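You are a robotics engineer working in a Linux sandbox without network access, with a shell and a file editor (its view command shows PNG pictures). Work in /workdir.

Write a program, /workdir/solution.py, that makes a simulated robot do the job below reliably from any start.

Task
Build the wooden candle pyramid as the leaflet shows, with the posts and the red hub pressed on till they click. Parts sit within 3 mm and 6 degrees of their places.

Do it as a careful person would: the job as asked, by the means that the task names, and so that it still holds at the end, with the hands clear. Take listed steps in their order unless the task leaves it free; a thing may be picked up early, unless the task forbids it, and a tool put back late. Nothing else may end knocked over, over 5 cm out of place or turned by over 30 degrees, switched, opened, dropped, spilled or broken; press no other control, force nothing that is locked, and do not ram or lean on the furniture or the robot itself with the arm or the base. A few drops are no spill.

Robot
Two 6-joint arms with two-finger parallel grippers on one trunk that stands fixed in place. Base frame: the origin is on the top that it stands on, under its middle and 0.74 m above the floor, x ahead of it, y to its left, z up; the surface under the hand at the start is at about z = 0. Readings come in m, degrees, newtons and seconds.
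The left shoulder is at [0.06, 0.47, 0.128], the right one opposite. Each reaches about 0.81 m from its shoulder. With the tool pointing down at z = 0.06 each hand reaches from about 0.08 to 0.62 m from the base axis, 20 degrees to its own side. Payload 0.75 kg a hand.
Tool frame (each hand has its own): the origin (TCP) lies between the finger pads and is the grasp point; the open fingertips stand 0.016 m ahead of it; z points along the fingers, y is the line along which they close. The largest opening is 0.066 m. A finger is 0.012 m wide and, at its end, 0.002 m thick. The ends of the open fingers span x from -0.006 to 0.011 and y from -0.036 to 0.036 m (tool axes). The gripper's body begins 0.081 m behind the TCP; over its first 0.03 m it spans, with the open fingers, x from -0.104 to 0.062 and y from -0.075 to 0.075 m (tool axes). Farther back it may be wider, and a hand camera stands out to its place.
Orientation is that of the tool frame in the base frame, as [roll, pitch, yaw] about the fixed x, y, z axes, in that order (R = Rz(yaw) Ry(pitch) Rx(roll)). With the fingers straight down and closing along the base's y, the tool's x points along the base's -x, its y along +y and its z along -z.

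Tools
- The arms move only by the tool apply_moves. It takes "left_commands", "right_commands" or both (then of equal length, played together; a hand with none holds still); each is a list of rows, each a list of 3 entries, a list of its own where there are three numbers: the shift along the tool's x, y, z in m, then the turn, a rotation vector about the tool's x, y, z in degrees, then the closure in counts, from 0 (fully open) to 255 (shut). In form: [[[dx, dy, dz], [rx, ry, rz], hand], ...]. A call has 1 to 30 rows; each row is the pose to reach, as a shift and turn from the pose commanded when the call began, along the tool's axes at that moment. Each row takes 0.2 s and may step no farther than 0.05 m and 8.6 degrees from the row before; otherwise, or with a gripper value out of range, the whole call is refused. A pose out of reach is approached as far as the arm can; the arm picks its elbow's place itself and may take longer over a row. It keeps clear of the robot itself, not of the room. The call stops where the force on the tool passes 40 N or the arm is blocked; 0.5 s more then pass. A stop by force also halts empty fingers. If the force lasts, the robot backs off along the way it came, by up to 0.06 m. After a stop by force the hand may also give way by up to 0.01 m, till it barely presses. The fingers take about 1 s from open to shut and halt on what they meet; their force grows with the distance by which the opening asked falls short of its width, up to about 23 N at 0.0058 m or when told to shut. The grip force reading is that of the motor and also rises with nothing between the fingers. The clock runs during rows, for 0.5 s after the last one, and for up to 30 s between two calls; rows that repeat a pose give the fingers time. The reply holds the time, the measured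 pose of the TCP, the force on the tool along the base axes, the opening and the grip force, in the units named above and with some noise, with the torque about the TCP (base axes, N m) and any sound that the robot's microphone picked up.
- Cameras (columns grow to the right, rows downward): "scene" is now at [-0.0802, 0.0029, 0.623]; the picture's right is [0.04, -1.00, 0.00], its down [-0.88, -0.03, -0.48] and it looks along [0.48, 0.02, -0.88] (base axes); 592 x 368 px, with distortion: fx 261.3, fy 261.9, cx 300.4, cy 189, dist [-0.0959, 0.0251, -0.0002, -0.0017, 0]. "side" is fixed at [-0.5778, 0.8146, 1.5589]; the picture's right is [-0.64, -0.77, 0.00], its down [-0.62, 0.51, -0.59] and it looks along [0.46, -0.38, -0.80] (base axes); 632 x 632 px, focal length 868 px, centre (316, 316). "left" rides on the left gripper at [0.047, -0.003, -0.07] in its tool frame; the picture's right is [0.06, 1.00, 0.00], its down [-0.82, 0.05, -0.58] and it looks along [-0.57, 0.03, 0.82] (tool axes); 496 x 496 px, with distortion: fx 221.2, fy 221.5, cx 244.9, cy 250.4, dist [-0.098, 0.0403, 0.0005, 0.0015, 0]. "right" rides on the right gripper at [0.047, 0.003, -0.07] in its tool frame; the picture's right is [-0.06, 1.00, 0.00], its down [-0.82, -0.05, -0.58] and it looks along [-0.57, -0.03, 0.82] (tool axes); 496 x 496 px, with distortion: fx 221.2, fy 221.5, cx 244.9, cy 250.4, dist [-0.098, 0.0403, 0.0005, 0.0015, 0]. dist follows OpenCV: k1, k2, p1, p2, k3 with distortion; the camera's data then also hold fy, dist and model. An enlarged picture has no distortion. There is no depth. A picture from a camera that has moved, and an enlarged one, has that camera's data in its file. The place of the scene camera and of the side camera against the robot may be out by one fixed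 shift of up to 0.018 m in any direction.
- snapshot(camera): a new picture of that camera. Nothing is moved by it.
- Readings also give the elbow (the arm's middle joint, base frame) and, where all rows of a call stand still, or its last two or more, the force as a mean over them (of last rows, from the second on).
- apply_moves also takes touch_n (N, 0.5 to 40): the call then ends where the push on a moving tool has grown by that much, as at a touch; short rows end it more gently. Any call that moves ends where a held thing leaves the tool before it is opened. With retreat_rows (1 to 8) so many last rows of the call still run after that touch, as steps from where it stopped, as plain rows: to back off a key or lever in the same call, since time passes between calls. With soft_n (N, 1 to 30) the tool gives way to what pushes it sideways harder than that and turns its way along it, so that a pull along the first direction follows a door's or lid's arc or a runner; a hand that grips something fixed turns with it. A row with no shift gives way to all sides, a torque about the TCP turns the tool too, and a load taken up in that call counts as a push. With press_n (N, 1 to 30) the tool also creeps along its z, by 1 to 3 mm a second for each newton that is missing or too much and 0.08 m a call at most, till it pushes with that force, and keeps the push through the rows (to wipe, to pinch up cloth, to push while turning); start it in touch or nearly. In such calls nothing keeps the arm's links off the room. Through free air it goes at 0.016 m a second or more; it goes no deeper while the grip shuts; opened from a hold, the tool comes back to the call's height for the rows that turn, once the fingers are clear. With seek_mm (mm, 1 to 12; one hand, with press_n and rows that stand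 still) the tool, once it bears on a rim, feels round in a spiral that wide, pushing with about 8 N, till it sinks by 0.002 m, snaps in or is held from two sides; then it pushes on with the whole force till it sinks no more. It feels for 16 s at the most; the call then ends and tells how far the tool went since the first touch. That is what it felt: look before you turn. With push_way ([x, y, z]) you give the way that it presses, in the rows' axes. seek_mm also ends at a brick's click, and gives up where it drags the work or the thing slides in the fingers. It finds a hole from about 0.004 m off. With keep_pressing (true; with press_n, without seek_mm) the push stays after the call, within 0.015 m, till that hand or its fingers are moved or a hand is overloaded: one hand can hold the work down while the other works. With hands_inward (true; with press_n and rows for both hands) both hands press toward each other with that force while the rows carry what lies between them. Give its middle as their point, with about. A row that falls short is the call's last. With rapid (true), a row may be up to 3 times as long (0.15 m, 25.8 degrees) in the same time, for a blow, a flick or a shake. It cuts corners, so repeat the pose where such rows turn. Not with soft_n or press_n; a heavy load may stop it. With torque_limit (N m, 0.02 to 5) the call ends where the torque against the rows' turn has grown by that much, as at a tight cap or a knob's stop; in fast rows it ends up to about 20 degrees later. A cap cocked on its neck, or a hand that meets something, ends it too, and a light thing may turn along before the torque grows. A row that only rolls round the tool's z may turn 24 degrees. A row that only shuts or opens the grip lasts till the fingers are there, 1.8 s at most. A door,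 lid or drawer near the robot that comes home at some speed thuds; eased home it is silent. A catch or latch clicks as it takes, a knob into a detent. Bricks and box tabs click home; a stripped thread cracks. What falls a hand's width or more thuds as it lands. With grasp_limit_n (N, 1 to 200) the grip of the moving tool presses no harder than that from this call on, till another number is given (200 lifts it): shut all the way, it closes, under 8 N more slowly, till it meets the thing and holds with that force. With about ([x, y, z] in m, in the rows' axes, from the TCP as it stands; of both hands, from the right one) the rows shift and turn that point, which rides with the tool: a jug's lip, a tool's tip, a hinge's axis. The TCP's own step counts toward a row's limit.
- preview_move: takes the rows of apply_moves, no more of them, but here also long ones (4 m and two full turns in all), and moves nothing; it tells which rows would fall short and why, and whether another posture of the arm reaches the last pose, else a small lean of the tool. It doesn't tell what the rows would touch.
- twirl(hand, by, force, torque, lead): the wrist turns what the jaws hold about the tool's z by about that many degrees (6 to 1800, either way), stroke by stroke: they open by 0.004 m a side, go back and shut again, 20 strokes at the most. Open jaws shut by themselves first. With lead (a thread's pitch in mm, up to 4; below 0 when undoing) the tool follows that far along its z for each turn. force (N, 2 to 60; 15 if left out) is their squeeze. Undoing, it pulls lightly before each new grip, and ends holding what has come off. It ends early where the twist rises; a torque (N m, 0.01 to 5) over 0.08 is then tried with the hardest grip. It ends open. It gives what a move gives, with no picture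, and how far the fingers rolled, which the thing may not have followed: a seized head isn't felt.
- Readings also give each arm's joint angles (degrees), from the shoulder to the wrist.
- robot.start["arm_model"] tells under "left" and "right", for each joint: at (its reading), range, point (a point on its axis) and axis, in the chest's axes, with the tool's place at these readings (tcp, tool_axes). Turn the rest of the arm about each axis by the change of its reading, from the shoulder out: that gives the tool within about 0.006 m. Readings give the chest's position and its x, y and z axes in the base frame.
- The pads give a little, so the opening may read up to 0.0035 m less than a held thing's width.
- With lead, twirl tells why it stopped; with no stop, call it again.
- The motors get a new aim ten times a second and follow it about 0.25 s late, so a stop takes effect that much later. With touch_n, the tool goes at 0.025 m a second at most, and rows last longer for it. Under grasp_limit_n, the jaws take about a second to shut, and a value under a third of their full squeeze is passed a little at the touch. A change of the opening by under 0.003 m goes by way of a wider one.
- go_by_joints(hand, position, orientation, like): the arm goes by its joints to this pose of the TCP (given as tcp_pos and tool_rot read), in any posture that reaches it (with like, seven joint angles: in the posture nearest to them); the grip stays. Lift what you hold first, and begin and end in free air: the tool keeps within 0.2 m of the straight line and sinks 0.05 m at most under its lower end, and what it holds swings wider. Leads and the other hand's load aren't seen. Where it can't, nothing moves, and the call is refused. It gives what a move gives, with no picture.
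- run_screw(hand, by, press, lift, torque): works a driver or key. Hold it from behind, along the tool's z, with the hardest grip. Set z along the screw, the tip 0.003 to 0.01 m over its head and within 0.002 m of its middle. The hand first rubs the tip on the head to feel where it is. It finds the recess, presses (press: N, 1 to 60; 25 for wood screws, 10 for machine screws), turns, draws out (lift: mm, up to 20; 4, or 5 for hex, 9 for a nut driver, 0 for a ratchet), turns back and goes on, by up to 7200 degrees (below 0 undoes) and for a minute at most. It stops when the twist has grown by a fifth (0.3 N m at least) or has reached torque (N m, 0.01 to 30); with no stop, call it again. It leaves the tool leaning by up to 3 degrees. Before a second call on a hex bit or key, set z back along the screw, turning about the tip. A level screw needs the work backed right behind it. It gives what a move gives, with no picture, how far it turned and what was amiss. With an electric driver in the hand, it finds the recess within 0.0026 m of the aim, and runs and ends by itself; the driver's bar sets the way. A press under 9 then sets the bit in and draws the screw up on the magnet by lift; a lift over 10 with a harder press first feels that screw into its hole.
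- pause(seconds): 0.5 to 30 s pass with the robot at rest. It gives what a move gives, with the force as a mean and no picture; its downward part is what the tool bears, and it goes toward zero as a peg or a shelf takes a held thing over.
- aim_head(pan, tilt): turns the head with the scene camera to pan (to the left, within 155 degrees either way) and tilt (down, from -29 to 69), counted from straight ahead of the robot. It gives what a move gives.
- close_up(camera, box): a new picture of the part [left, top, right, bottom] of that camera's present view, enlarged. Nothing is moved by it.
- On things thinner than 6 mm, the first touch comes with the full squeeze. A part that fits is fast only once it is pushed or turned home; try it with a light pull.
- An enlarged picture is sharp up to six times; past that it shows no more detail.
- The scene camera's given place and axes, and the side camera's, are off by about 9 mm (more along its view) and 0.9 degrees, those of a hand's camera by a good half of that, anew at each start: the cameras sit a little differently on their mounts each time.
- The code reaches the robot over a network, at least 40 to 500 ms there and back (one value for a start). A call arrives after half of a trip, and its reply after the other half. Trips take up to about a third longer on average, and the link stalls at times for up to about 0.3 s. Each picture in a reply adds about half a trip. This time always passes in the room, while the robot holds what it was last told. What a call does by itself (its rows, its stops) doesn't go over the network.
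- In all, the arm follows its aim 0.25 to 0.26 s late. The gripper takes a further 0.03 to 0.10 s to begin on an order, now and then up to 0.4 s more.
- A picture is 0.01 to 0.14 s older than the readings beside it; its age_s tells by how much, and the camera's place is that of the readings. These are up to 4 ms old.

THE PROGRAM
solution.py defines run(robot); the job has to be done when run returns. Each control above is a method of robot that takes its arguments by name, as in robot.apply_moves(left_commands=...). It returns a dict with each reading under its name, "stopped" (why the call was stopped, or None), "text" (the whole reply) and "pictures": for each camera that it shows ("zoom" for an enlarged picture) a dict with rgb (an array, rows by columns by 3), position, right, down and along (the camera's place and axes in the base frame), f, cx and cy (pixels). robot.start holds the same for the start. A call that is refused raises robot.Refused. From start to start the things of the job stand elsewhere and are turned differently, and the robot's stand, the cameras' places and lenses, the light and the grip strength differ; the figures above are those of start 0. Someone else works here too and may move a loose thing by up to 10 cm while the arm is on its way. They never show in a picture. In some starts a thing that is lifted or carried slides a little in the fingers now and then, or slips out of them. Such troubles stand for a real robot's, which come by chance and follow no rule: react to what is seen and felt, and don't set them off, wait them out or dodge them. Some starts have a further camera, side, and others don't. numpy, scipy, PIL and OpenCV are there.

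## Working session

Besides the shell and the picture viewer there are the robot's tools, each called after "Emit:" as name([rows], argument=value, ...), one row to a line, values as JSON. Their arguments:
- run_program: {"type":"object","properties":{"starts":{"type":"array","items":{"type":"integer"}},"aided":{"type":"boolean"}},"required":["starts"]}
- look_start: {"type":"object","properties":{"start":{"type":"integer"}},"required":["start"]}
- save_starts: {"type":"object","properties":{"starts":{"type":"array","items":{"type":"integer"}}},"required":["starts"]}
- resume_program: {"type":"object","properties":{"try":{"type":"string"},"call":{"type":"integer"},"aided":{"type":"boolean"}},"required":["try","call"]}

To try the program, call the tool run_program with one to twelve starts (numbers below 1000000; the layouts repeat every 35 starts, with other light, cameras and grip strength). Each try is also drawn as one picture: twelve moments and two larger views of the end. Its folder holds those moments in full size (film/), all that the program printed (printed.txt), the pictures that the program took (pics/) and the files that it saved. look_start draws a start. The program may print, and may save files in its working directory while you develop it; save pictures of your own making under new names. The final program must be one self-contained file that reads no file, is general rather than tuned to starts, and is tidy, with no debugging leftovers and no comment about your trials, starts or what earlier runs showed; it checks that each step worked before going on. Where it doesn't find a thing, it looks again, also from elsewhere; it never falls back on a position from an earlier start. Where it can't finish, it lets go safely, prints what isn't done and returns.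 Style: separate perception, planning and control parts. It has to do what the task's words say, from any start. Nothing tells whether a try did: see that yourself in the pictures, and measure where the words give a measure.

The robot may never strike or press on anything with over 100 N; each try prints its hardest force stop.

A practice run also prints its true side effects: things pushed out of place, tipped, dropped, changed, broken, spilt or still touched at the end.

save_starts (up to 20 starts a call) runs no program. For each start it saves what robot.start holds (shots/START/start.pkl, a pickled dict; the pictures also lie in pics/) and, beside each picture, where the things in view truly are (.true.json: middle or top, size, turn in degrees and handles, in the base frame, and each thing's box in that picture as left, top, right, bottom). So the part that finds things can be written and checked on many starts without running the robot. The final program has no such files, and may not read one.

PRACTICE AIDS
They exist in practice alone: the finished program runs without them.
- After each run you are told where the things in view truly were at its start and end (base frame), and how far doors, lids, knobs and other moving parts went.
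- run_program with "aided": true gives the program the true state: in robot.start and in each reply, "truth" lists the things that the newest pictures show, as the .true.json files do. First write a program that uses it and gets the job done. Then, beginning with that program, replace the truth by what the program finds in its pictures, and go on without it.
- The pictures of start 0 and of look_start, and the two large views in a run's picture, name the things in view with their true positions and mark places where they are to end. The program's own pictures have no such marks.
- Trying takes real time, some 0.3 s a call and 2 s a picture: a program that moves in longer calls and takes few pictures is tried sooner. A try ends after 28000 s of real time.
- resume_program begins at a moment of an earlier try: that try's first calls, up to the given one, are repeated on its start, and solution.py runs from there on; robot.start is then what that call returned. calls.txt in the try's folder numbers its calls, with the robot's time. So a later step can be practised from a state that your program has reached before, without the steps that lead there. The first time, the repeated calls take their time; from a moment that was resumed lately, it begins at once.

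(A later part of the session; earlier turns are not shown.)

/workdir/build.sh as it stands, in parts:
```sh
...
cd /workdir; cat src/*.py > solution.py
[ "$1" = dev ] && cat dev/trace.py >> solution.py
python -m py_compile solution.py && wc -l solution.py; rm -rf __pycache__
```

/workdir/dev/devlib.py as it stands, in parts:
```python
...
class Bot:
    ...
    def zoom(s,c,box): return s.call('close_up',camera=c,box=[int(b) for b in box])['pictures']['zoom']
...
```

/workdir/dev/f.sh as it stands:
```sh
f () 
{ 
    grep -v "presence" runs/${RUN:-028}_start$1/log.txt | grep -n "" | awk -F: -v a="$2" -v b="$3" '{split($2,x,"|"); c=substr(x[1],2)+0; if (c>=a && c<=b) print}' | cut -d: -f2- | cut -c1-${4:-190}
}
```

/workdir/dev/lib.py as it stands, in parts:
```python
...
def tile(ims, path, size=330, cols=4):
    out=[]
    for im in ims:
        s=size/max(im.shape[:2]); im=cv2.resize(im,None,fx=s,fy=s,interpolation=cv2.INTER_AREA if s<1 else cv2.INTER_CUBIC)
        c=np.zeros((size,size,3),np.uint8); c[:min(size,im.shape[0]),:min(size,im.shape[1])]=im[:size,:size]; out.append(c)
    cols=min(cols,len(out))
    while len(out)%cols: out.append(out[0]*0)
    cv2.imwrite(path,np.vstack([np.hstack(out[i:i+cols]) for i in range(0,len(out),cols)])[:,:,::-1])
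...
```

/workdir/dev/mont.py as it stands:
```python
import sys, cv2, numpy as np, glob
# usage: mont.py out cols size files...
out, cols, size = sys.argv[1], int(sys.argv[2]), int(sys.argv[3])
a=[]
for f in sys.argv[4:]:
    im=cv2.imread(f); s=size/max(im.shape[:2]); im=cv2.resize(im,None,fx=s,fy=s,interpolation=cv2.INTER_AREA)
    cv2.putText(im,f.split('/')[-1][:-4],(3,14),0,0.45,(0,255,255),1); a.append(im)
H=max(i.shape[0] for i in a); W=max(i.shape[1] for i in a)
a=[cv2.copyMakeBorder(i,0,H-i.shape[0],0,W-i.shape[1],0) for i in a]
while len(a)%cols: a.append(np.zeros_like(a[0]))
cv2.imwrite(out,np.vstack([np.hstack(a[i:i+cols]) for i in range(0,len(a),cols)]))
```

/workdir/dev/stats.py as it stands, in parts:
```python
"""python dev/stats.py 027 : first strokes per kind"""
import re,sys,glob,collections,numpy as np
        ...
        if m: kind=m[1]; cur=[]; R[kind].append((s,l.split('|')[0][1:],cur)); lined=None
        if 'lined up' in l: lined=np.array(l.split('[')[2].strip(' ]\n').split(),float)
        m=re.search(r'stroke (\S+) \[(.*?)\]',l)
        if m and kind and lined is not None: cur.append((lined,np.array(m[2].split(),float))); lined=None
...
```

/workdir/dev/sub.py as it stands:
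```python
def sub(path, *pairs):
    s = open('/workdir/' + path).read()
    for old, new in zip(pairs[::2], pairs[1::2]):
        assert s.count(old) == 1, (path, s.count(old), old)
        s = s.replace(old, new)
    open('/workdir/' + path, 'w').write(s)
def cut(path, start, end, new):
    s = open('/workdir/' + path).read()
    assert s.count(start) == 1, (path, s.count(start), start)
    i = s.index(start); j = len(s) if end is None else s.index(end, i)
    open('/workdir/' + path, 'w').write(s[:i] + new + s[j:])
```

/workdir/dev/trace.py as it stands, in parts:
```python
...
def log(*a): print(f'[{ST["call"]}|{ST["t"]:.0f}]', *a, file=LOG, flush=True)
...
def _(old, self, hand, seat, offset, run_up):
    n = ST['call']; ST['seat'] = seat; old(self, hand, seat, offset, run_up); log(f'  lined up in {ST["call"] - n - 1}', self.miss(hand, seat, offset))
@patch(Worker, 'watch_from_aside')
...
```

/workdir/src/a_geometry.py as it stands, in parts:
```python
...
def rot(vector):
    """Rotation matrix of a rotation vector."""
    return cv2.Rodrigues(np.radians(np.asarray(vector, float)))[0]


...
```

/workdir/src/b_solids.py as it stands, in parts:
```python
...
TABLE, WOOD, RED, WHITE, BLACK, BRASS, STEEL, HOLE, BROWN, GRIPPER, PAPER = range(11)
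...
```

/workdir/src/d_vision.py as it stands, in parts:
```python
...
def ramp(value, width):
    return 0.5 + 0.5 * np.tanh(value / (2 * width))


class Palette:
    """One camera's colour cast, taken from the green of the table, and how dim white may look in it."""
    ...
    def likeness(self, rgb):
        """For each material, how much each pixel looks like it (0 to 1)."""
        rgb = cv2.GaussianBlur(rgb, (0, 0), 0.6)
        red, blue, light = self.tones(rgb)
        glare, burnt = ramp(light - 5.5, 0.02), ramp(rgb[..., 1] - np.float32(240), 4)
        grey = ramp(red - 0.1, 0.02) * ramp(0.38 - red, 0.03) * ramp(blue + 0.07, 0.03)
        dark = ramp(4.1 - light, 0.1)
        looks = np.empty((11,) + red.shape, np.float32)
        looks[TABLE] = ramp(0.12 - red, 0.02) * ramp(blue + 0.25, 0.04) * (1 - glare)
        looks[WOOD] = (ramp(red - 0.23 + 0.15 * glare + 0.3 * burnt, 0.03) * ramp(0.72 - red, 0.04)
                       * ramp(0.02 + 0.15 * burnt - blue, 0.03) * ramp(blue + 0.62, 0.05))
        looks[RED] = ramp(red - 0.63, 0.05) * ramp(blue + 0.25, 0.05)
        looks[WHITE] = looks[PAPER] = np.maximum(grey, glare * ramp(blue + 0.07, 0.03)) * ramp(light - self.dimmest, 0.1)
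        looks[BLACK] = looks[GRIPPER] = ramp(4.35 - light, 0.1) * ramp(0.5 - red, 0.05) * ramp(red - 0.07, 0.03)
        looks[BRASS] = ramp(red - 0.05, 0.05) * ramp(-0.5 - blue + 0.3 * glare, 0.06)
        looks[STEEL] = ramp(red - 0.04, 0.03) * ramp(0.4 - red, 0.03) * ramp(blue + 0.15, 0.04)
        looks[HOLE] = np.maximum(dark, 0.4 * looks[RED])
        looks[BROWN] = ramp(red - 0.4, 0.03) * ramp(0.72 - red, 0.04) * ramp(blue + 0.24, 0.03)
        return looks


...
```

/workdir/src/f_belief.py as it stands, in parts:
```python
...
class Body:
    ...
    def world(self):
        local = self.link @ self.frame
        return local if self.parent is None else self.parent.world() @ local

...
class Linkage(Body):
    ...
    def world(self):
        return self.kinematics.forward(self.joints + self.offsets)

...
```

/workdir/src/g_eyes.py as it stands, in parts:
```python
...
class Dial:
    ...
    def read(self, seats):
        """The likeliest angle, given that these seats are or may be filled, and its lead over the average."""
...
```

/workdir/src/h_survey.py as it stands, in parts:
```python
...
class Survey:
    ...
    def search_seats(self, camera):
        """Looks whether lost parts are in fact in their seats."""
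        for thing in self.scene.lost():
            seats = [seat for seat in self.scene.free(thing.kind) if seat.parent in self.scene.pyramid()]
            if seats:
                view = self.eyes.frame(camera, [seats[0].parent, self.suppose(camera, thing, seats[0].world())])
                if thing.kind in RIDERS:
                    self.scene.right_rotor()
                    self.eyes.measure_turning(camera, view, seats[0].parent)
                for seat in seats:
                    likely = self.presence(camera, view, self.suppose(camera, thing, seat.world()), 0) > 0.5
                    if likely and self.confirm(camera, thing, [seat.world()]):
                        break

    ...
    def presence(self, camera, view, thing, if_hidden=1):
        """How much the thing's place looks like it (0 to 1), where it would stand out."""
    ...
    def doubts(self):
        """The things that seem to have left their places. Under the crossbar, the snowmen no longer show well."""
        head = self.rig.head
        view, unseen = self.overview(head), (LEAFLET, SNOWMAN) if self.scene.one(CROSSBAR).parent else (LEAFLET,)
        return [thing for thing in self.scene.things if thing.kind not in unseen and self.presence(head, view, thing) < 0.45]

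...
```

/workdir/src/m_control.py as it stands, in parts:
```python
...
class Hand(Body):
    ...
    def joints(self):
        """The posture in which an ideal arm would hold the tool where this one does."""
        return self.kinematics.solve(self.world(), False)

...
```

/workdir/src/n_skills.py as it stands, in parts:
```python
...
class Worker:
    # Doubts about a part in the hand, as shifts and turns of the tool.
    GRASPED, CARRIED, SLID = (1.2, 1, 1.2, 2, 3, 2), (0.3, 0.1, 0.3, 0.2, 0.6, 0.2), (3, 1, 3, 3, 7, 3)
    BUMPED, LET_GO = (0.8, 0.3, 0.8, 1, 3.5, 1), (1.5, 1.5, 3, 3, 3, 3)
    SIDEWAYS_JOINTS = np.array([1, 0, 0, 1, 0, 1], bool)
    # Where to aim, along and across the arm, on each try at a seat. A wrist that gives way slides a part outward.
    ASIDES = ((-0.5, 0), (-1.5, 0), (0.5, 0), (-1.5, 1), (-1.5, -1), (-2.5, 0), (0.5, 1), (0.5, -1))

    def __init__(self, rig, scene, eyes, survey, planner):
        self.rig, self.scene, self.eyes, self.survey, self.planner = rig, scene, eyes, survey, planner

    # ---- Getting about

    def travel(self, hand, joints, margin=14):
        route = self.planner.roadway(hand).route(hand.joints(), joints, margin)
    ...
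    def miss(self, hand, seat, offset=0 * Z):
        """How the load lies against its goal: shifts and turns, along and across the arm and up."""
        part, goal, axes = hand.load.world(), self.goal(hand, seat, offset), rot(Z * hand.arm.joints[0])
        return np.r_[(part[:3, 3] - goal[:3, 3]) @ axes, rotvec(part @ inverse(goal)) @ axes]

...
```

```bash
cd /workdir; . dev/f.sh; f 11 510 584 175 | grep -v "TEXT"; d=runs/028_start11/fits; python dev/mont.py /tmp/a.png 3 500 $d/22[1-9].jpg
```

```text
[510|898]   fit 210 left vane ok sup 0.91 n 221 sur 0.6 [-0.57 -0.89  0.12 -0.16 -0.72 -0.07]
[510|898]   LEFT vane loose [324.2 345.5  12.7] yaw -177 tilt 32.6
[510|898]   TRUTH [277. 344.   6.] -180.0 32 believed [324.2 345.5  12.7] yaw -177 tilt 32.6
[511|898] ===== PICK vane left cost 5.2 grip 1 spare False at [324.2 345.5  12.7] yaw -177 tilt 32.6 
[512|901] travel left to [296. 313.  61.] [-61.   4. 131.  44.  67. -84.] room 25.0 25.0
[514|906]   fit 211 left vane ok sup 0.89 n 212 sur 1.8 [-0.62 -1.04 -0.19  0.13 -0.21 -0.4 ]
[516|908]   fit 212 left vane ok sup 0.87 n 152 sur 0.4 [-0.01 -0.05  0.15  0.05 -0.01  0.  ]
[517|910]   grasp miss [ 0.66 -1.3   0.98  0.12 -0.04 -0.11] F [ 0.1 -0.4  3. ] gap 21.6 q [-53.   8. 135.  48.  60. -88.]
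[520|913]   fit 213 left vane ok sup 0.96 n 114 sur 1.0 [ 0.31  0.97 -0.09  0.16 -0.84  0.55]
[520|913]   in hand [ 0.28 -0.34  1.2   0.05 -1.04  0.36] F [ 0.3  1.2 -4.9] gap 8.0 q [-53.   3. 133.  45.  65. -82.]
[520|913] ----- FIT vane left [314.6  40.9 176.1] yaw 146 tilt 0.3
[520|913] travel left to [311.  43. 233.] [-64.  14.  73.  11.  75. -31.] room 25.0 12.5
[522|920]   fit 214 left vane ok sup 0.86 n 91 sur 0.3 [ 0.12  0.09  0.07  0.11 -0.12 -0.07]
[522|920]   fit 215 left hub ok sup 0.93 n 40 sur 0.4 [-0.38  0.24  0.04 -0.02 -0.04  0.63]
[522|920]   turned hub by 0.6 lead 6409
[524|925]   fit 216 left vane ok sup 0.84 n 97 sur 0.2 [ 0.06  0.05  0.03  0.06 -0.05 -0.05]
[524|925]   fit 217 left hub ok sup 0.85 n 73 sur 1.0 [-0.36 -0.13  0.01  0.08 -0.14 -0.33]
[525|925]   head says [ 0.49  0.08 -0.58  0.86  0.1 ] 0.83/158 0.92/194
[526|929]   lined up in 3 [-0.37 -0.2  -0.57 -0.13  0.13  0.32]
[527|930]   stroke -9.9 [-1.41 -0.07  5.32 -0.11  0.28 -0.02] F [ 0.6 -1.5  2.5] gap 8.0 q [-62.  14.  79.   8.  70. -32.]
[528|932]   stroke -7.3 [-0.99 -0.18 -1.24 -0.02  0.1  -0.07] F [-0.1 -0.4  5. ] gap 8.0 q [-62.  14.  80.   8.  68. -32.]
[529|932]   fit 218 left vane ok sup 0.82 n 94 sur 0.2 [ 0.02  0.01  0.08  0.05  0.04 -0.03]
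[529|932]   fit 219 left hub ok sup 0.90 n 76 sur 0.4 [-0.09  0.09  0.01 -0.04 -0.03  0.01]
[531|935]   swing gain 73 by 95
[534|941]   fit 220 left hub ok sup 0.86 n 208 sur 0.8 [-0.1   0.9   0.02 -0.13 -0.03  0.95]
[534|941]   turned hub by 16.0 lead 5691
[534|941]   fit 221 left vane ok sup 0.90 n 196 sur 1.1 [ 0.41 -0.16 -0.31  1.28  2.84  0.02]
[534|941]   LEFT vane seated [ 0.38 -0.13 -0.31  1.26  2.78  0.06]
[534|941]   TRUTH [358.  91. 175.] 67.0 4 believed [340.6  48.8 175.9] yaw 67 tilt 2.8
[535|941] ===== PICK vane left cost 20.1 grip 102 spare True at [174.9 448.6  13.2] yaw 48 tilt 33.5 spot
[535|941] travel left to [225. 471.  52.] [  6.  10. 128.  -5.  89. -43.] room 21.7 18.7
[539|962]   fit 222 left vane ok sup 0.77 n 214 sur 2.8 [-0.41  1.92  2.26 -0.64  1.36 -0.87]
[541|964]   fit 223 left vane ok sup 0.84 n 217 sur 1.4 [ 0.11  1.14  0.01  0.06  0.02 -0.51]
[542|966]   grasp miss [-0.45 -0.22 -0.55  0.63 -0.    0.02] F [ 1.2 -0.8  3.2] gap 23.8 q [  7.  11. 137.  -7.  80. -41.]
[545|969]   fit 224 left vane FAIL sup 0.12/0.18/0.11/0.09/0.25/0.10 n 229 sur 1.9 [  5.23  -1.32  -1.07 -31.36  -4.94  -7.65]
[545|969]   fit 225 left vane FAIL sup 0.07/0.12/0.07/0.11/0.06/0.11/0.13/0.15/0.08/0.20/0.12/0.08/0.14/0.07/0.13/0.13/0.19/0.15 n 214 sur 1.0 [ 7.9   4.28 -3.62 -0.11 -0.49  
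[545|969] !!!!! SETBACK the vane is not in the hand as it should be
[546|993] ----- SET DOWN vane [254.  428.5  13.6] yaw -57 tilt 32.8
[546|993] travel left to [264. 407.  56.] [-47.   7. 133.  33.  80. -11.] room 9.0 25.0
[548|1000]   fit 226 left vane FAIL sup 0.12/0.13 n 229 sur 0.9 [-1.34  0.39  0.41  0.77 -0.88  1.01]
[550|1006]   stroke -13.0  F [ 3.7 -1.3 11.1] gap 9.8 q [-47.  14. 134.  33.  75. -15.]
[554|1010]   fit 227 left vane ok sup 0.25/0.71 n 227 sur 1.2 [ 3.81 -3.77 -2.68 -0.76  2.14 -5.59]
[554|1010]   LEFT vane loose [256.7 422.1  13.1] yaw -65 tilt 34.4
[554|1010]   TRUTH [270. 380.   6.] -68.0 34 believed [256.7 422.1  13.1] yaw -65 tilt 34.4
[555|1010] ===== PICK vane left cost 5.5 grip 1 spare False at [256.7 422.1  13.1] yaw -65 tilt 34.4 
[556|1014] travel left to [299. 409.  61.] [ -16.   18.  111.    2.   95. -126.] room 18.5 25.0
[559|1022]   fit 228 left vane ok sup 0.92 n 207 sur 2.0 [-0.5  -0.52 -0.74  0.32 -0.48 -0.93]
[561|1024]   fit 229 left vane ok sup 0.93 n 155 sur 0.6 [-0.07 -0.18  0.14  0.04 -0.01 -0.05]
[562|1026]   grasp miss [ 1.41 -1.    0.08 -0.12  0.21  0.29] F [0.3 1.  3. ] gap 21.6 q [ -15.   18.  120.    1.   86. -126.]
[565|1029]   fit 230 left vane ok sup 0.86 n 113 sur 1.2 [ 0.66  1.05 -0.33 -0.23 -0.61 -0.42]
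[565|1029]   in hand [ 0.87 -0.07  0.59 -0.11 -0.46 -0.1 ] F [ 1.   0.  -5.7] gap 7.7 q [ -15.   13.  119.    1.   92. -126.]
[565|1029] ----- FIT vane left [311.1  26.8 176.1] yaw -173 tilt 0.2
[565|1029] travel left to [306.  26. 233.] [-69.  27.  52.  20.  95. -73.] room 25.0 12.4
[568|1038]   fit 231 left vane ok sup 0.83 n 90 sur 0.5 [ 0.16  0.03 -0.01  0.22 -0.03  0.03]
[568|1038]   fit 232 left hub ok sup 0.73 n 21 sur 0.3 [ 0.14 -0.31  0.02  0.07  0.03 -0.  ]
[568|1038]   turned hub by -0.0 lead 4797
[570|1044]   fit 233 left vane ok sup 0.81 n 97 sur 0.3 [0.03 0.01 0.04 0.14 0.03 0.02]
[570|1044]   fit 234 left hub ok sup 0.85 n 74 sur 0.8 [-0.1  -0.3   0.12  0.07 -0.01 -0.02]
[571|1044]   head says [-0.05  0.01  0.03  0.49  0.29] 0.92/26 0.84/202
[573|1049]   lined up in 4 [-0.52 -0.13 -0.17 -0.23  0.17  0.21]
[574|1050]   stroke -10.3 [-1.3  -0.33  6.12 -0.33  0.21 -0.07] F [  4.5 -11.5   2. ] gap 7.7 q [-67.  26.  61.  17.  89. -75.]
[575|1052]   stroke -8.1 [-0.99 -0.12  0.62 -0.39  0.01  0.22] F [  4.1 -10.3   2.7] gap 7.7 q [-67.  26.  62.  17.  88. -76.]
[576|1052]   fit 235 left vane ok sup 0.81 n 97 sur 0.3 [0.08 0.02 0.06 0.08 0.02 0.  ]
[576|1052]   fit 236 left hub ok sup 0.85 n 75 sur 1.5 [ 0.36 -0.26  0.03  0.12  0.15  0.04]
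[578|1055]   swing gain 0 by 0
[580|1056]   fit 237 left hub ok sup 0.88 n 164 sur 0.3 [-0.2  -0.17  0.09  0.03 -0.01 -0.01]
[580|1056]   turned hub by -0.0 lead 4378
[580|1056]   fit 238 left vane ok sup 0.85 n 191 sur 1.3 [ 0.56 -0.45 -0.12  2.53  2.67 -0.21]
[580|1056]   LEFT vane seated [ 0.52 -0.28 -0.13  2.49  2.62  0.25]
[580|1056]   TRUTH [266.  23. 175.] -173.0 4 believed [311.2  27.6 176.1] yaw -174 tilt 3.6
[580|1056] travel left to [399. 422. 373.] [ -8.  -8.  72.   0. 100.   0.] room 24.0 25.0
[583|1068]   fit 239 scene base ok sup 0.93 n 241 sur 0.7 [ 0.19 -0.33  0.04  0.01 -0.01  0.09]
[584|1068]   fit 240 scene hub ok sup 0.91 n 178 sur 0.5 [ 0.21 -0.04 -0.07 -0.01 -0.02  0.04]
[584|1068] END free [] real 1932 cpu 312 {'measure': 144, 'measure_turning': 67, 'search': 63, 'route': 14, 'next_move': 25, 'seat_for': 1, 'spot_for': 3}
```

View /tmp/a.png

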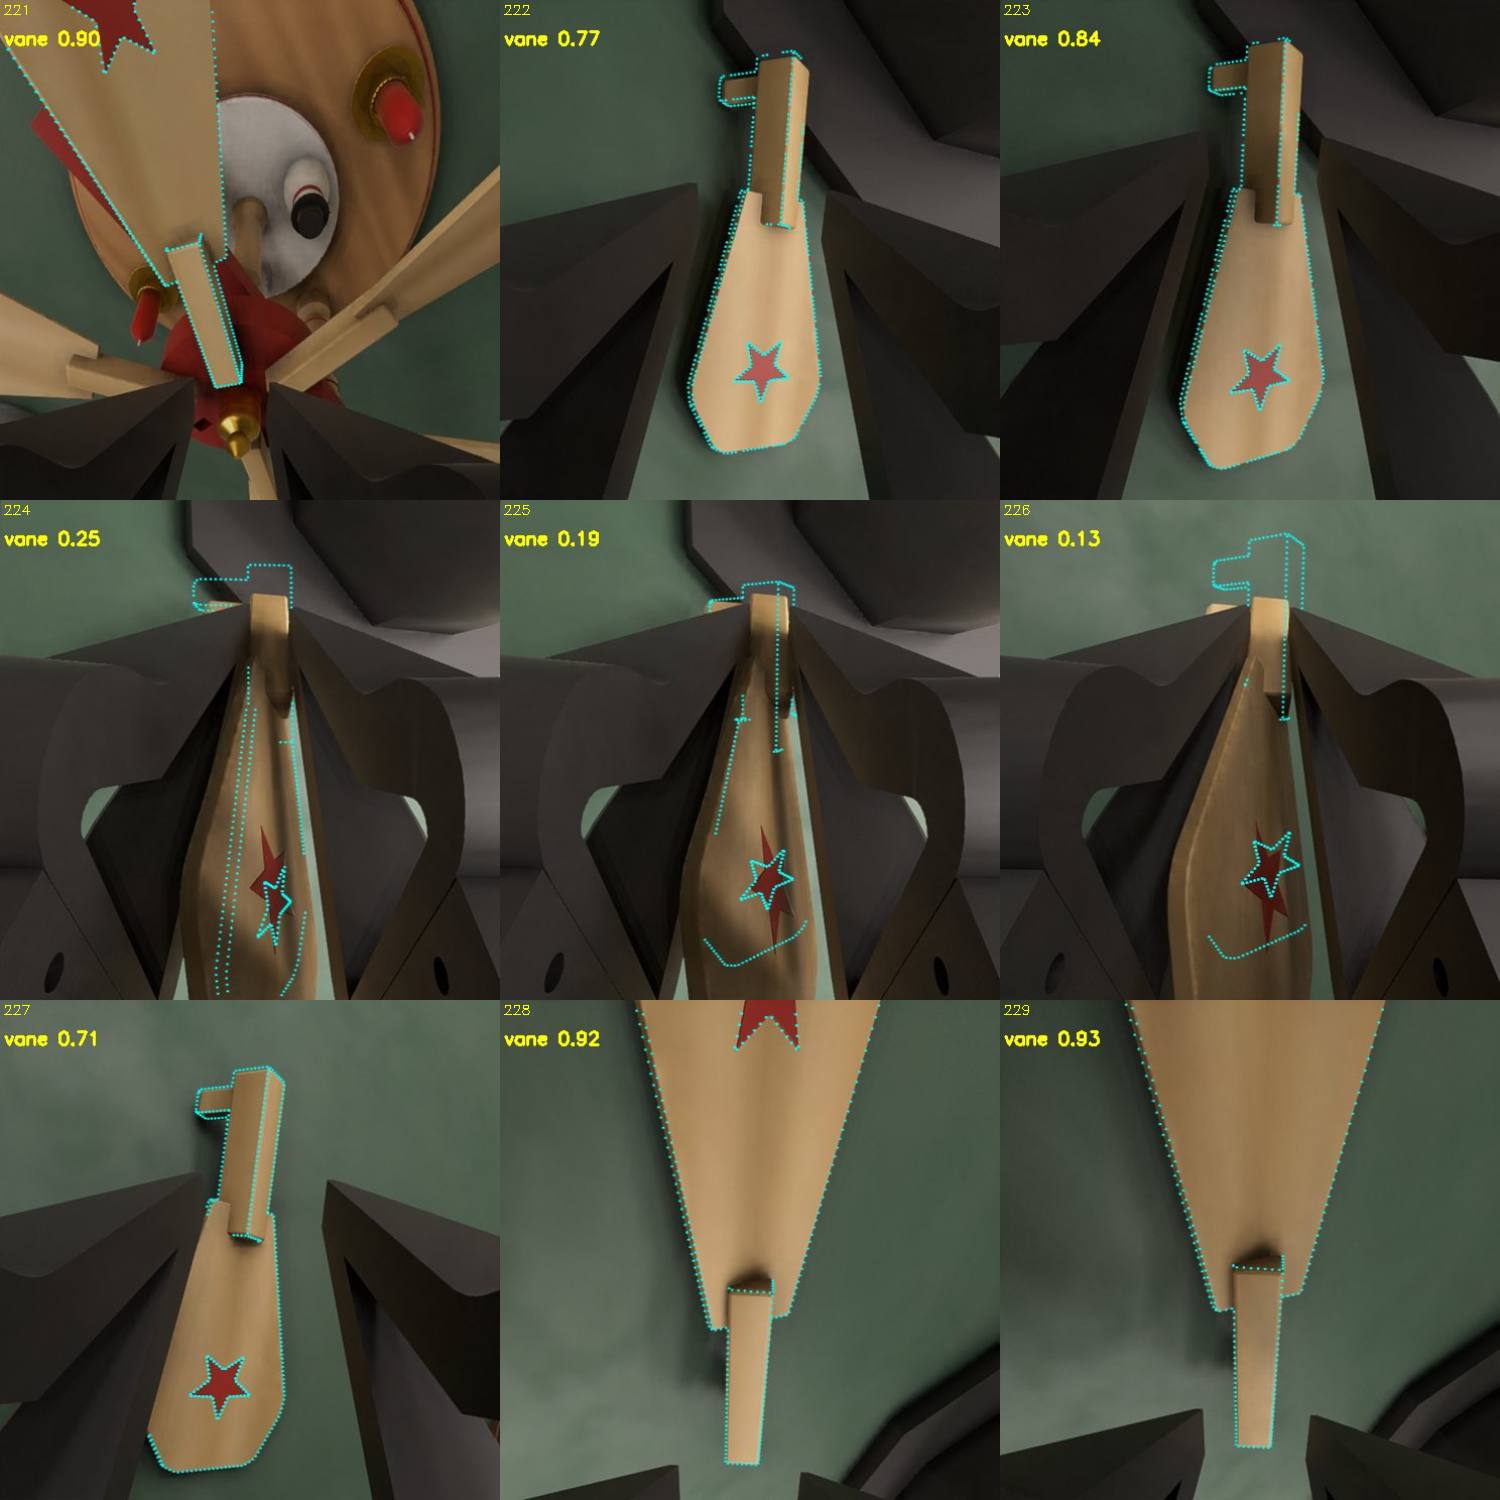

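```bash
cd /workdir; . dev/f.sh; f 17 135 152 175; echo; f 14 452 480 175 | grep -v TEXT; echo;  f 13 484 512 175 | grep -v TEXT; d=runs/028_start14/fits; python dev/mont.py /tmp/a.png 3 500 $d/21[4-9].jpg runs/028_start13/fits/20[3-5].jpg
```

```text
[135|250] travel right to [ 399. -422.  373.] [  8.  -8.  72.   0. 100.   0.] room 17.2 25.0
[138|261]   fit 66 scene base ok sup 0.94 n 221 sur 0.8 [-0.14  0.36  0.08 -0.03  0.01  0.05]
[139|261]   fit 67 scene snowman ok sup 0.91 n 224 sur 0.2 [ 0.   -0.04 -0.    0.01  0.   -0.  ]
[139|261] ===== PICK snowman right cost 12.7 grip 3 spare False at [ 229.6 -474.8   -0. ] yaw 0 tilt 0.0 
[139|261] travel right to [ 230. -441.   57.] [ 43.  -6. 143. -29.  74. 149.] room 25.0 3.3
[143|272]   fit 68 right snowman ok sup 0.76 n 228 sur 2.5 [ 1.07  0.43 -1.28  0.17  0.05 -0.64]
[145|274]   fit 69 right snowman ok sup 0.78 n 228 sur 1.1 [ 0.19 -0.17 -0.33  0.01  0.11  1.21]
[146|275] !!!!! SETBACK right hand out of reach, approached as far as the arm can
[149|278] ===== PICK snowman right cost 14.5 grip 24 spare True at [ 230.5 -474.7   -0. ] yaw 0 tilt 0.0 spot
[149|278] travel right to [ 271. -474.   57.] [ -1.  15. 119.  -1.  92.  -1.] room 0.9 22.9

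[452|697] travel left to [364. 493.  61.] [-21.   8. 126.  44.  69. -81.] room 25.0 22.7
[454|701]   fit 214 left vane ok sup 0.82 n 231 sur 1.4 [-1.54  1.12 -2.33  0.82  0.26  0.02]
[456|703]   fit 215 left vane ok sup 0.85 n 226 sur 1.1 [-0.18 -0.22 -0.18  0.06 -0.09 -0.14]
[457|705]   grasp miss [-0.02  0.28 -0.49  0.04  0.1  -0.06] F [ 0.4 -0.7  2.9] gap 22.1 q [-14.  12. 129.  47.  60. -78.]
[460|708]   fit 216 left vane ok sup 0.91 n 169 sur 0.5 [ 0.36 -0.17 -0.59 -0.23 -0.77  0.29]
[460|708]   in hand [-0.22 -0.01 -0.71  0.49 -0.71  0.21] F [-0.2  0.  -5.4] gap 7.5 q [-14.   7. 127.  44.  64. -72.]
[460|708] ----- FIT vane left [376.7  53.2 175.7] yaw 125 tilt 0.1
[460|708] travel left to [374.  57. 235.] [-52.  18.  67.  -2.  75.   3.] room 25.0 12.5
[462|714]   fit 217 left vane ok sup 0.84 n 158 sur 0.5 [ 0.19  0.01  0.04  0.06 -0.18 -0.04]
[462|714]   fit 218 left hub FAIL sup 0.50/0.49 n 224 sur 0.3 [ 0.31  0.12  0.1  -0.06  0.06 -0.17]
[462|714]   turned hub by -24.0 lead 13
[462|714] !!!!! SETBACK the hub is not where it was
[463|720] ----- FIT vane left [369.1  43.1 175.7] yaw 161 tilt 0.1
[463|720] travel left to [365.  45. 235.] [-59.  22.  60.  13.  81. -40.] room 12.3 12.5
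[465|722]   fit 219 left vane ok sup 0.76 n 159 sur 0.4 [ 0.02 -0.01 -0.04  0.07  0.05 -0.09]
[465|722]   fit 220 left hub ok sup 0.90 n 219 sur 0.6 [ 0.58 -0.03  0.18 -0.02  0.26 -2.62]
[465|722]   turned hub by 24.4 lead 29
[465|722] !!!!! SETBACK the vane or its seat has shifted
[467|725] travel left to [399. 422. 373.] [ -8.  -8.  72.   0. 100.   0.] room 11.8 25.0
[469|731]   fit 221 scene base ok sup 0.95 n 238 sur 0.5 [-0.    0.38  0.01 -0.01 -0.01  0.02]
[470|731]   fit 222 scene vane ok sup 0.76 n 224 sur 1.0 [ 0.05 -0.19 -0.13 -0.06 -0.39 -0.05]
[471|731]   fit 223 scene vane ok sup 0.87 n 214 sur 1.1 [-0.17  0.08 -0.17 -0.09  0.07  0.01]
[472|731]   fit 224 scene vane ok sup 0.87 n 211 sur 0.6 [-0.17  0.1   0.01 -0.03 -0.04 -0.07]
[473|731]   fit 225 scene vane ok sup 0.92 n 217 sur 1.2 [-0.09 -0.1  -0.24 -0.24  0.01 -0.09]
[474|731]   fit 226 scene vane ok sup 0.88 n 209 sur 1.0 [-0.09  0.21 -0.03  0.02  0.    0.05]
[474|731] ----- FIT vane left [398.1  55.3 175.7] yaw 65 tilt 0.4
[474|731] travel left to [400.  59. 235.] [-43.  35.  40. -20.  99.  68.] room 25.0 12.3
[476|740]   fit 227 left vane ok sup 0.76 n 161 sur 0.3 [ 0.04  0.04 -0.03  0.1  -0.08 -0.08]
[476|740]   fit 228 left hub ok sup 0.91 n 240 sur 0.4 [-0.28  0.11  0.16  0.02 -0.17 -0.7 ]
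[476|740]   turned hub by -0.7 lead 10
[478|743]   fit 229 left vane ok sup 0.73 n 164 sur 0.2 [-0.    0.02  0.04  0.08  0.01 -0.02]
[478|743]   fit 230 left hub ok sup 0.88 n 223 sur 0.8 [-0.19  0.33  0.01  0.03 -0.07 -0.  ]
[479|743]   head says [ 0.05 -0.12 -0.12 -0.13 -0.28] 0.92/214 0.88/210
[480|747]   lined up in 3 [-0.31 -0.31 -0.68 -0.07  0.33  0.21]

[485|858]   fit 196 right vane ok sup 0.76 n 186 sur 2.0 [ 0.12  0.58 -1.11  0.31 -0.2  -0.04]
[486|860]   grasp miss [-0.32 -1.44 -0.56  0.07  0.04 -0.12] F [ -1.6 -10.9   2. ] gap 21.9 q [80. 50. 57. 28. 46.  1.]
[489|863]   fit 197 right vane ok sup 0.89 n 124 sur 1.2 [ 0.52  1.31 -0.39  1.24 -1.37 -0.18]
[489|863]   in hand [-0.89 -0.43 -0.17 -1.29 -1.32 -0.08] F [ 0.9  1.9 -4.7] gap 8.0 q [80. 48. 55. 26. 50.  4.]
[489|863] ----- FIT vane right [ 373.6 -103.4  175.7] yaw -110 tilt 0.2
[489|863] travel right to [ 374. -104.  235.] [ 47.  18.  65.   5.  87. -23.] room 25.0 12.4
[491|869]   fit 198 right vane ok sup 0.32/0.62 n 107 sur 1.7 [-0.49  0.11 -2.36  1.17  7.91  0.32]
[491|869]   fit 199 right hub ok sup 0.90 n 210 sur 1.9 [-1.78  1.35 -0.02 -0.12 -0.17 -0.53]
[491|869]   turned hub by -0.6 lead 1143
[493|875]   fit 200 right vane ok sup 0.71/0.89 n 118 sur 0.9 [-1.2   0.19  1.15  0.18  5.39 -0.62]
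[493|875]   fit 201 right hub ok sup 0.87 n 192 sur 0.8 [-0.26  0.21 -0.07 -0.02 -0.05  0.01]
[494|875]   head says [ 0.1   0.14  0.44  0.79 -0.83] 0.85/206 0.79/225
[497|883]   lined up in 5 [ 0.2   0.51  0.41  0.06 -0.27  0.11]
[498|884]   stroke -10.9 [-0.12  0.55 13.09  0.05 -1.13  0.1 ] F [5.9 6.4 6.7] gap 8.0 q [ 52.  29.  52.  -2.  99. -20.]
[500|887]   stroke 18.0 [-1.99  0.75 40.77 -0.03 -2.3   0.12] F [-0.7  0.2  1.1] gap 8.0 q [ 52.  29.  47.  -3. 103. -20.]
[501|887]   fit 202 right vane ok sup 0.81 n 124 sur 0.6 [-0.19 -0.01 -0.39  0.    1.49 -0.33]
[501|887]   fit 203 right hub ok sup 0.95 n 162 sur 0.7 [-0.67  0.25 -0.08 -0.02 -0.08 -0.12]
[501|887]   turned hub by -0.1 lead 901
[503|892]   fit 204 right vane ok sup 0.86 n 130 sur 0.5 [-0.16 -0.06 -0.13 -0.35  0.55  0.05]
[503|892]   fit 205 right hub ok sup 0.82 n 135 sur 1.3 [-0.33  0.28  0.1  -0.06 -0.08  0.05]
[504|892]   head says [ 0.14  0.2   0.26  0.78 -0.95] 0.92/208 0.76/223
[505|897]   lined up in 3 [-0.19  0.12 -0.87  0.27  0.17  0.12]
[506|898]   stroke -9.6 [-1.82  0.24 12.79  0.24 -0.69  0.14] F [8.2 9.5 8.3] gap 8.0 q [ 52.  32.  47.  -4. 104. -20.]
[508|901]   stroke 18.0 [-3.99  0.69 40.69  0.14 -2.16  0.18] F [-6.5 -7.3 -5.5] gap 8.0 q [ 52.  32.  42.  -4. 108. -20.]
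[509|901]   fit 206 right vane ok sup 0.89 n 135 sur 0.5 [-0.2  -0.1  -0.19 -0.46  0.7   0.09]
[509|901]   fit 207 right hub ok sup 0.88 n 139 sur 0.5 [-0.46  0.25 -0.12  0.01 -0.08 -0.17]
[509|901]   turned hub by -0.2 lead 1001
[509|901] !!!!! SETBACK the vane has turned in the fingers
[510|906] ----- FIT vane right [392.8 -99.8 176.2] yaw -51 tilt 0.3
[510|906] travel right to [391. -97. 236.] [ 51.  34.  38.  -8. 110. -81.] room 14.8 12.6
[512|909]   fit 208 right vane ok sup 0.88 n 126 sur 0.3 [ 0.02 -0.04 -0.11 -0.17 -0.03  0.02]
[512|909]   fit 209 right hub ok sup 0.92 n 203 sur 0.8 [-0.92  0.04 -0.18  0.01 -0.09  0.28]
[512|909]   turned hub by 0.3 lead 307
```

View /tmp/a.png

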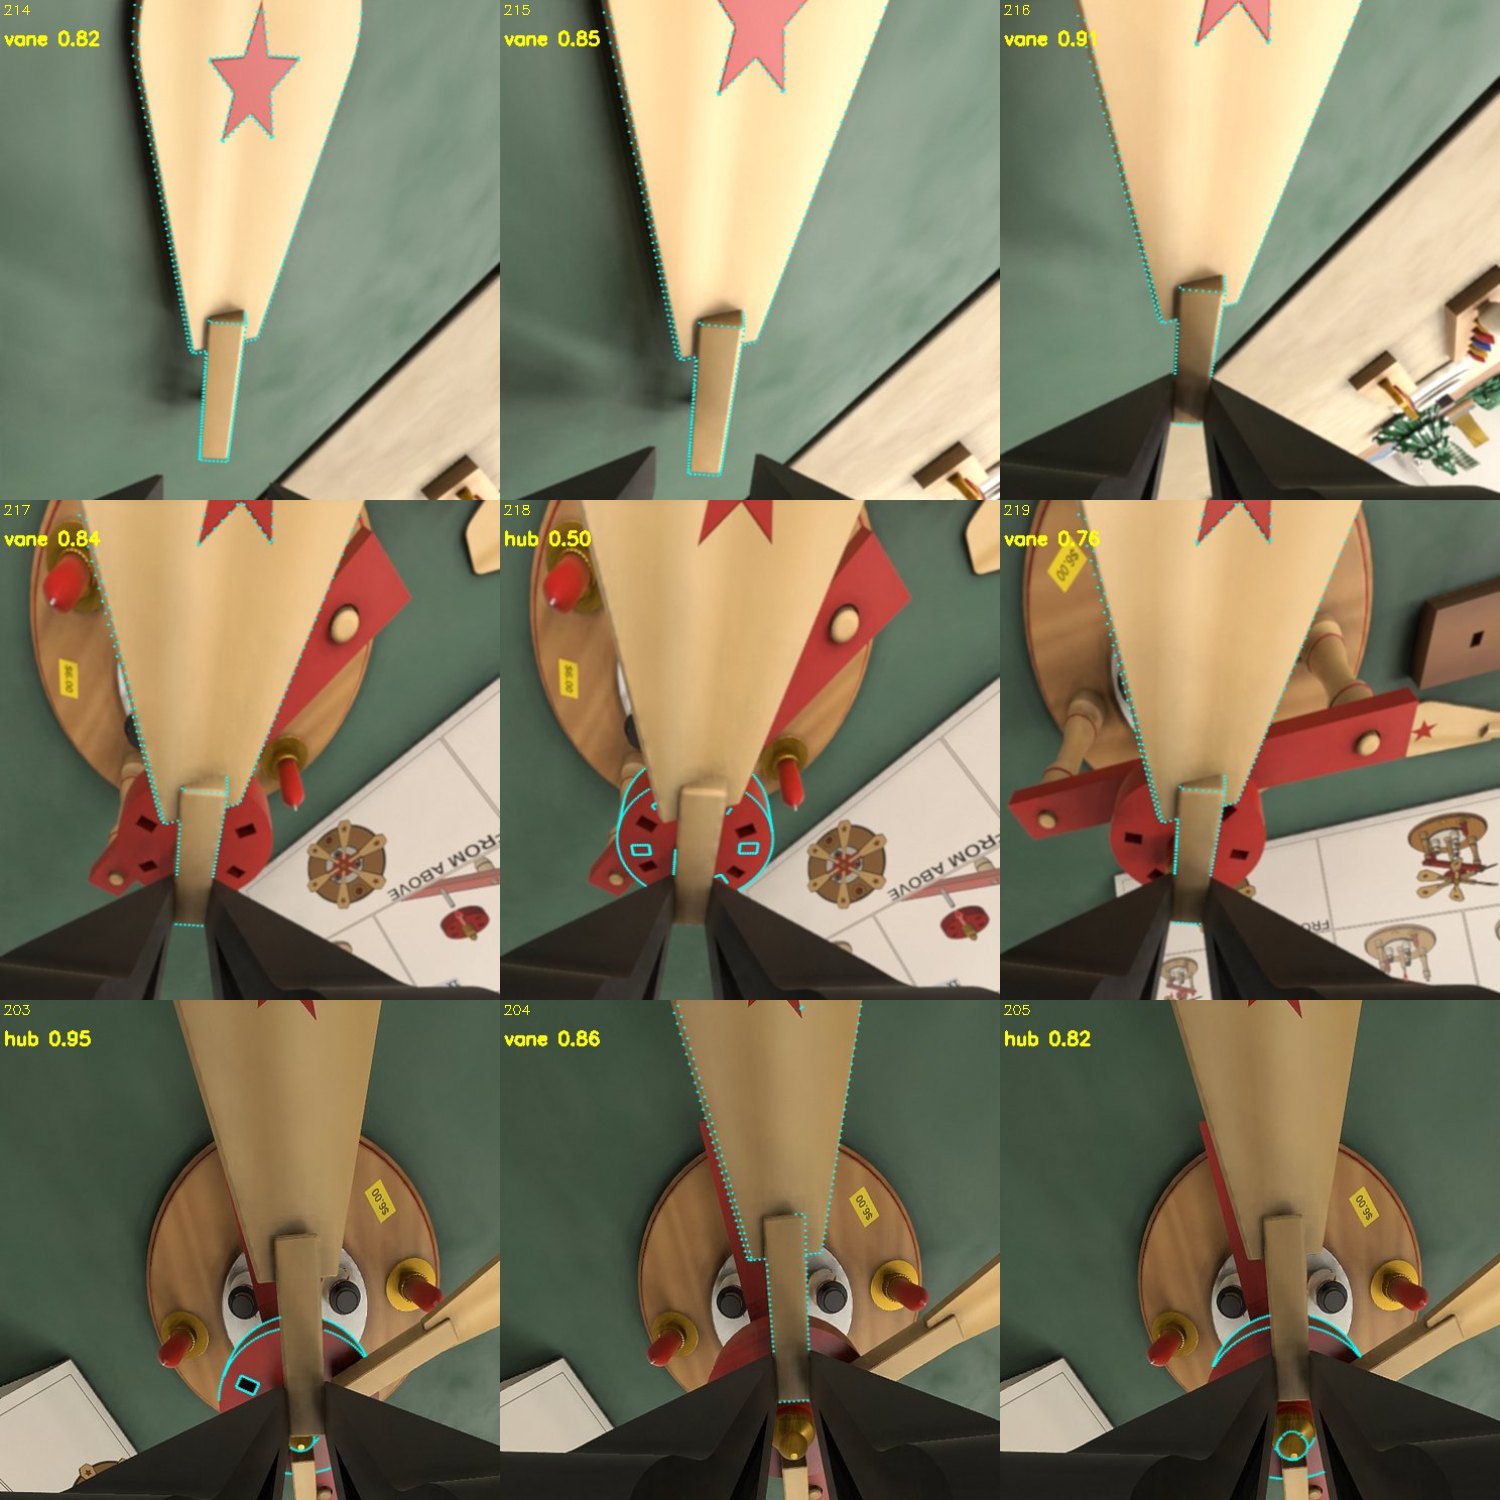

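```bash
cd /workdir; export OMP_NUM_THREADS=1; python - <<'E'
exec(open('/workdir/dev/sub.py').read())
sub('src/n_skills.py','''    # Where to aim, along and across the arm, on each try at a seat. A wrist that gives way slides a part outward.
    ASIDES = ((-0.5, 0), (-1.5, 0), (0.5, 0), (-1.5, 1), (-1.5, -1), (-2.5, 0), (0.5, 1), (0.5, -1))''',
'''    # Where to aim, along and across the arm, on each try at a seat.
    ASIDES = ((0.2, 0), (1, 0), (-0.7, 0), (0.6, 0.9), (0.6, -0.9), (1.9, 0), (-0.7, 0.9), (-0.7, -0.9))''')
sub('src/h_survey.py','''self.presence(head, view, thing) < 0.45]''','''self.presence(head, view, thing) < 0.25]''',
'''seat.world()), 0) > 0.5''','''seat.world()), 0) > 0.4''')
sub('src/d_vision.py','''        dark = ramp(4.1 - light, 0.1)
''','''        pit = ramp(cv2.morphologyEx(light, cv2.MORPH_BLACKHAT, np.ones((41, 41))) - 0.55, 0.06)
''','''np.maximum(dark, 0.4 * looks[RED])''','''np.max([ramp(4.1 - light, 0.1), pit, 0.4 * looks[RED]], axis=0)''')
sub('dev/trace.py','''log(f'  lined up in {ST["call"] - n - 1}', self.miss(hand, seat, offset))''','''log(f'  lined up in {ST["call"] - n - 1}', self.miss(hand, seat, offset), 'aside', (offset @ rot(Z * hand.arm.joints[0]))[:2])''')
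sub('dev/stats.py','''lined=np.array(l.split('[')[2].strip(' ]\\n').split(),float)''','''lined=np.array(l.split('[')[2].split(']')[0].split(),float)''')
E
cat > /tmp/h.py <<'E'
exec(open('/workdir/dev/lib.py').read())
from PIL import Image
import re
out=[]
for s in (14,6,12,13,15,16,17,11):
    d=f'/workdir/runs/028_start{s}'; calls=[int(l.split()[0]) for l in open(d+'/calls.txt') if 'close_up' in l]; Zm=dict(zip(calls,sorted(glob.glob(d+'/pics/*zoom.png'))))
    L=open(d+'/log.txt').read().split('\n'); k=next(i for i,l in enumerate(L) if 'FIT vane' in l); l=next(l for l in L[k:] if 'turned hub' in l); c=int(l[1:].split('|')[0]); cam=L[k].split()[4]
    rgb=np.array(Image.open(Zm[c]).convert('RGB')); P=Palette(np.array(Image.open(f'{d}/pics/000_{cam}.png').convert('RGB')),3.5)
    t=time.time(); lk=P.likeness(rgb); print(s,l,time.time()-t)
    out+=[rgb,np.uint8(255*np.dstack([lk[RED],lk[HOLE],lk[HOLE]]))]
tile(out,'/tmp/a.png',380,4)
E
python /tmp/h.py
```

```text
14 [462|714]   turned hub by -24.0 lead 13 0.3091275691986084
6 [360|715]   turned hub by 0.0 lead 33 0.27661728858947754
12 [357|765]   turned hub by 0.0 lead 25 0.06039571762084961
13 [366|620]   turned hub by 0.2 lead 15 0.05633211135864258
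15 [369|658]   turned hub by 0.2 lead 27 0.09844350814819336
16 [410|926]   turned hub by 0.1 lead 10 0.043673038482666016
17 [440|784]   turned hub by 0.1 lead 20 0.04581141471862793
11 [363|610]   turned hub by -0.1 lead 40 0.11795902252197266
```

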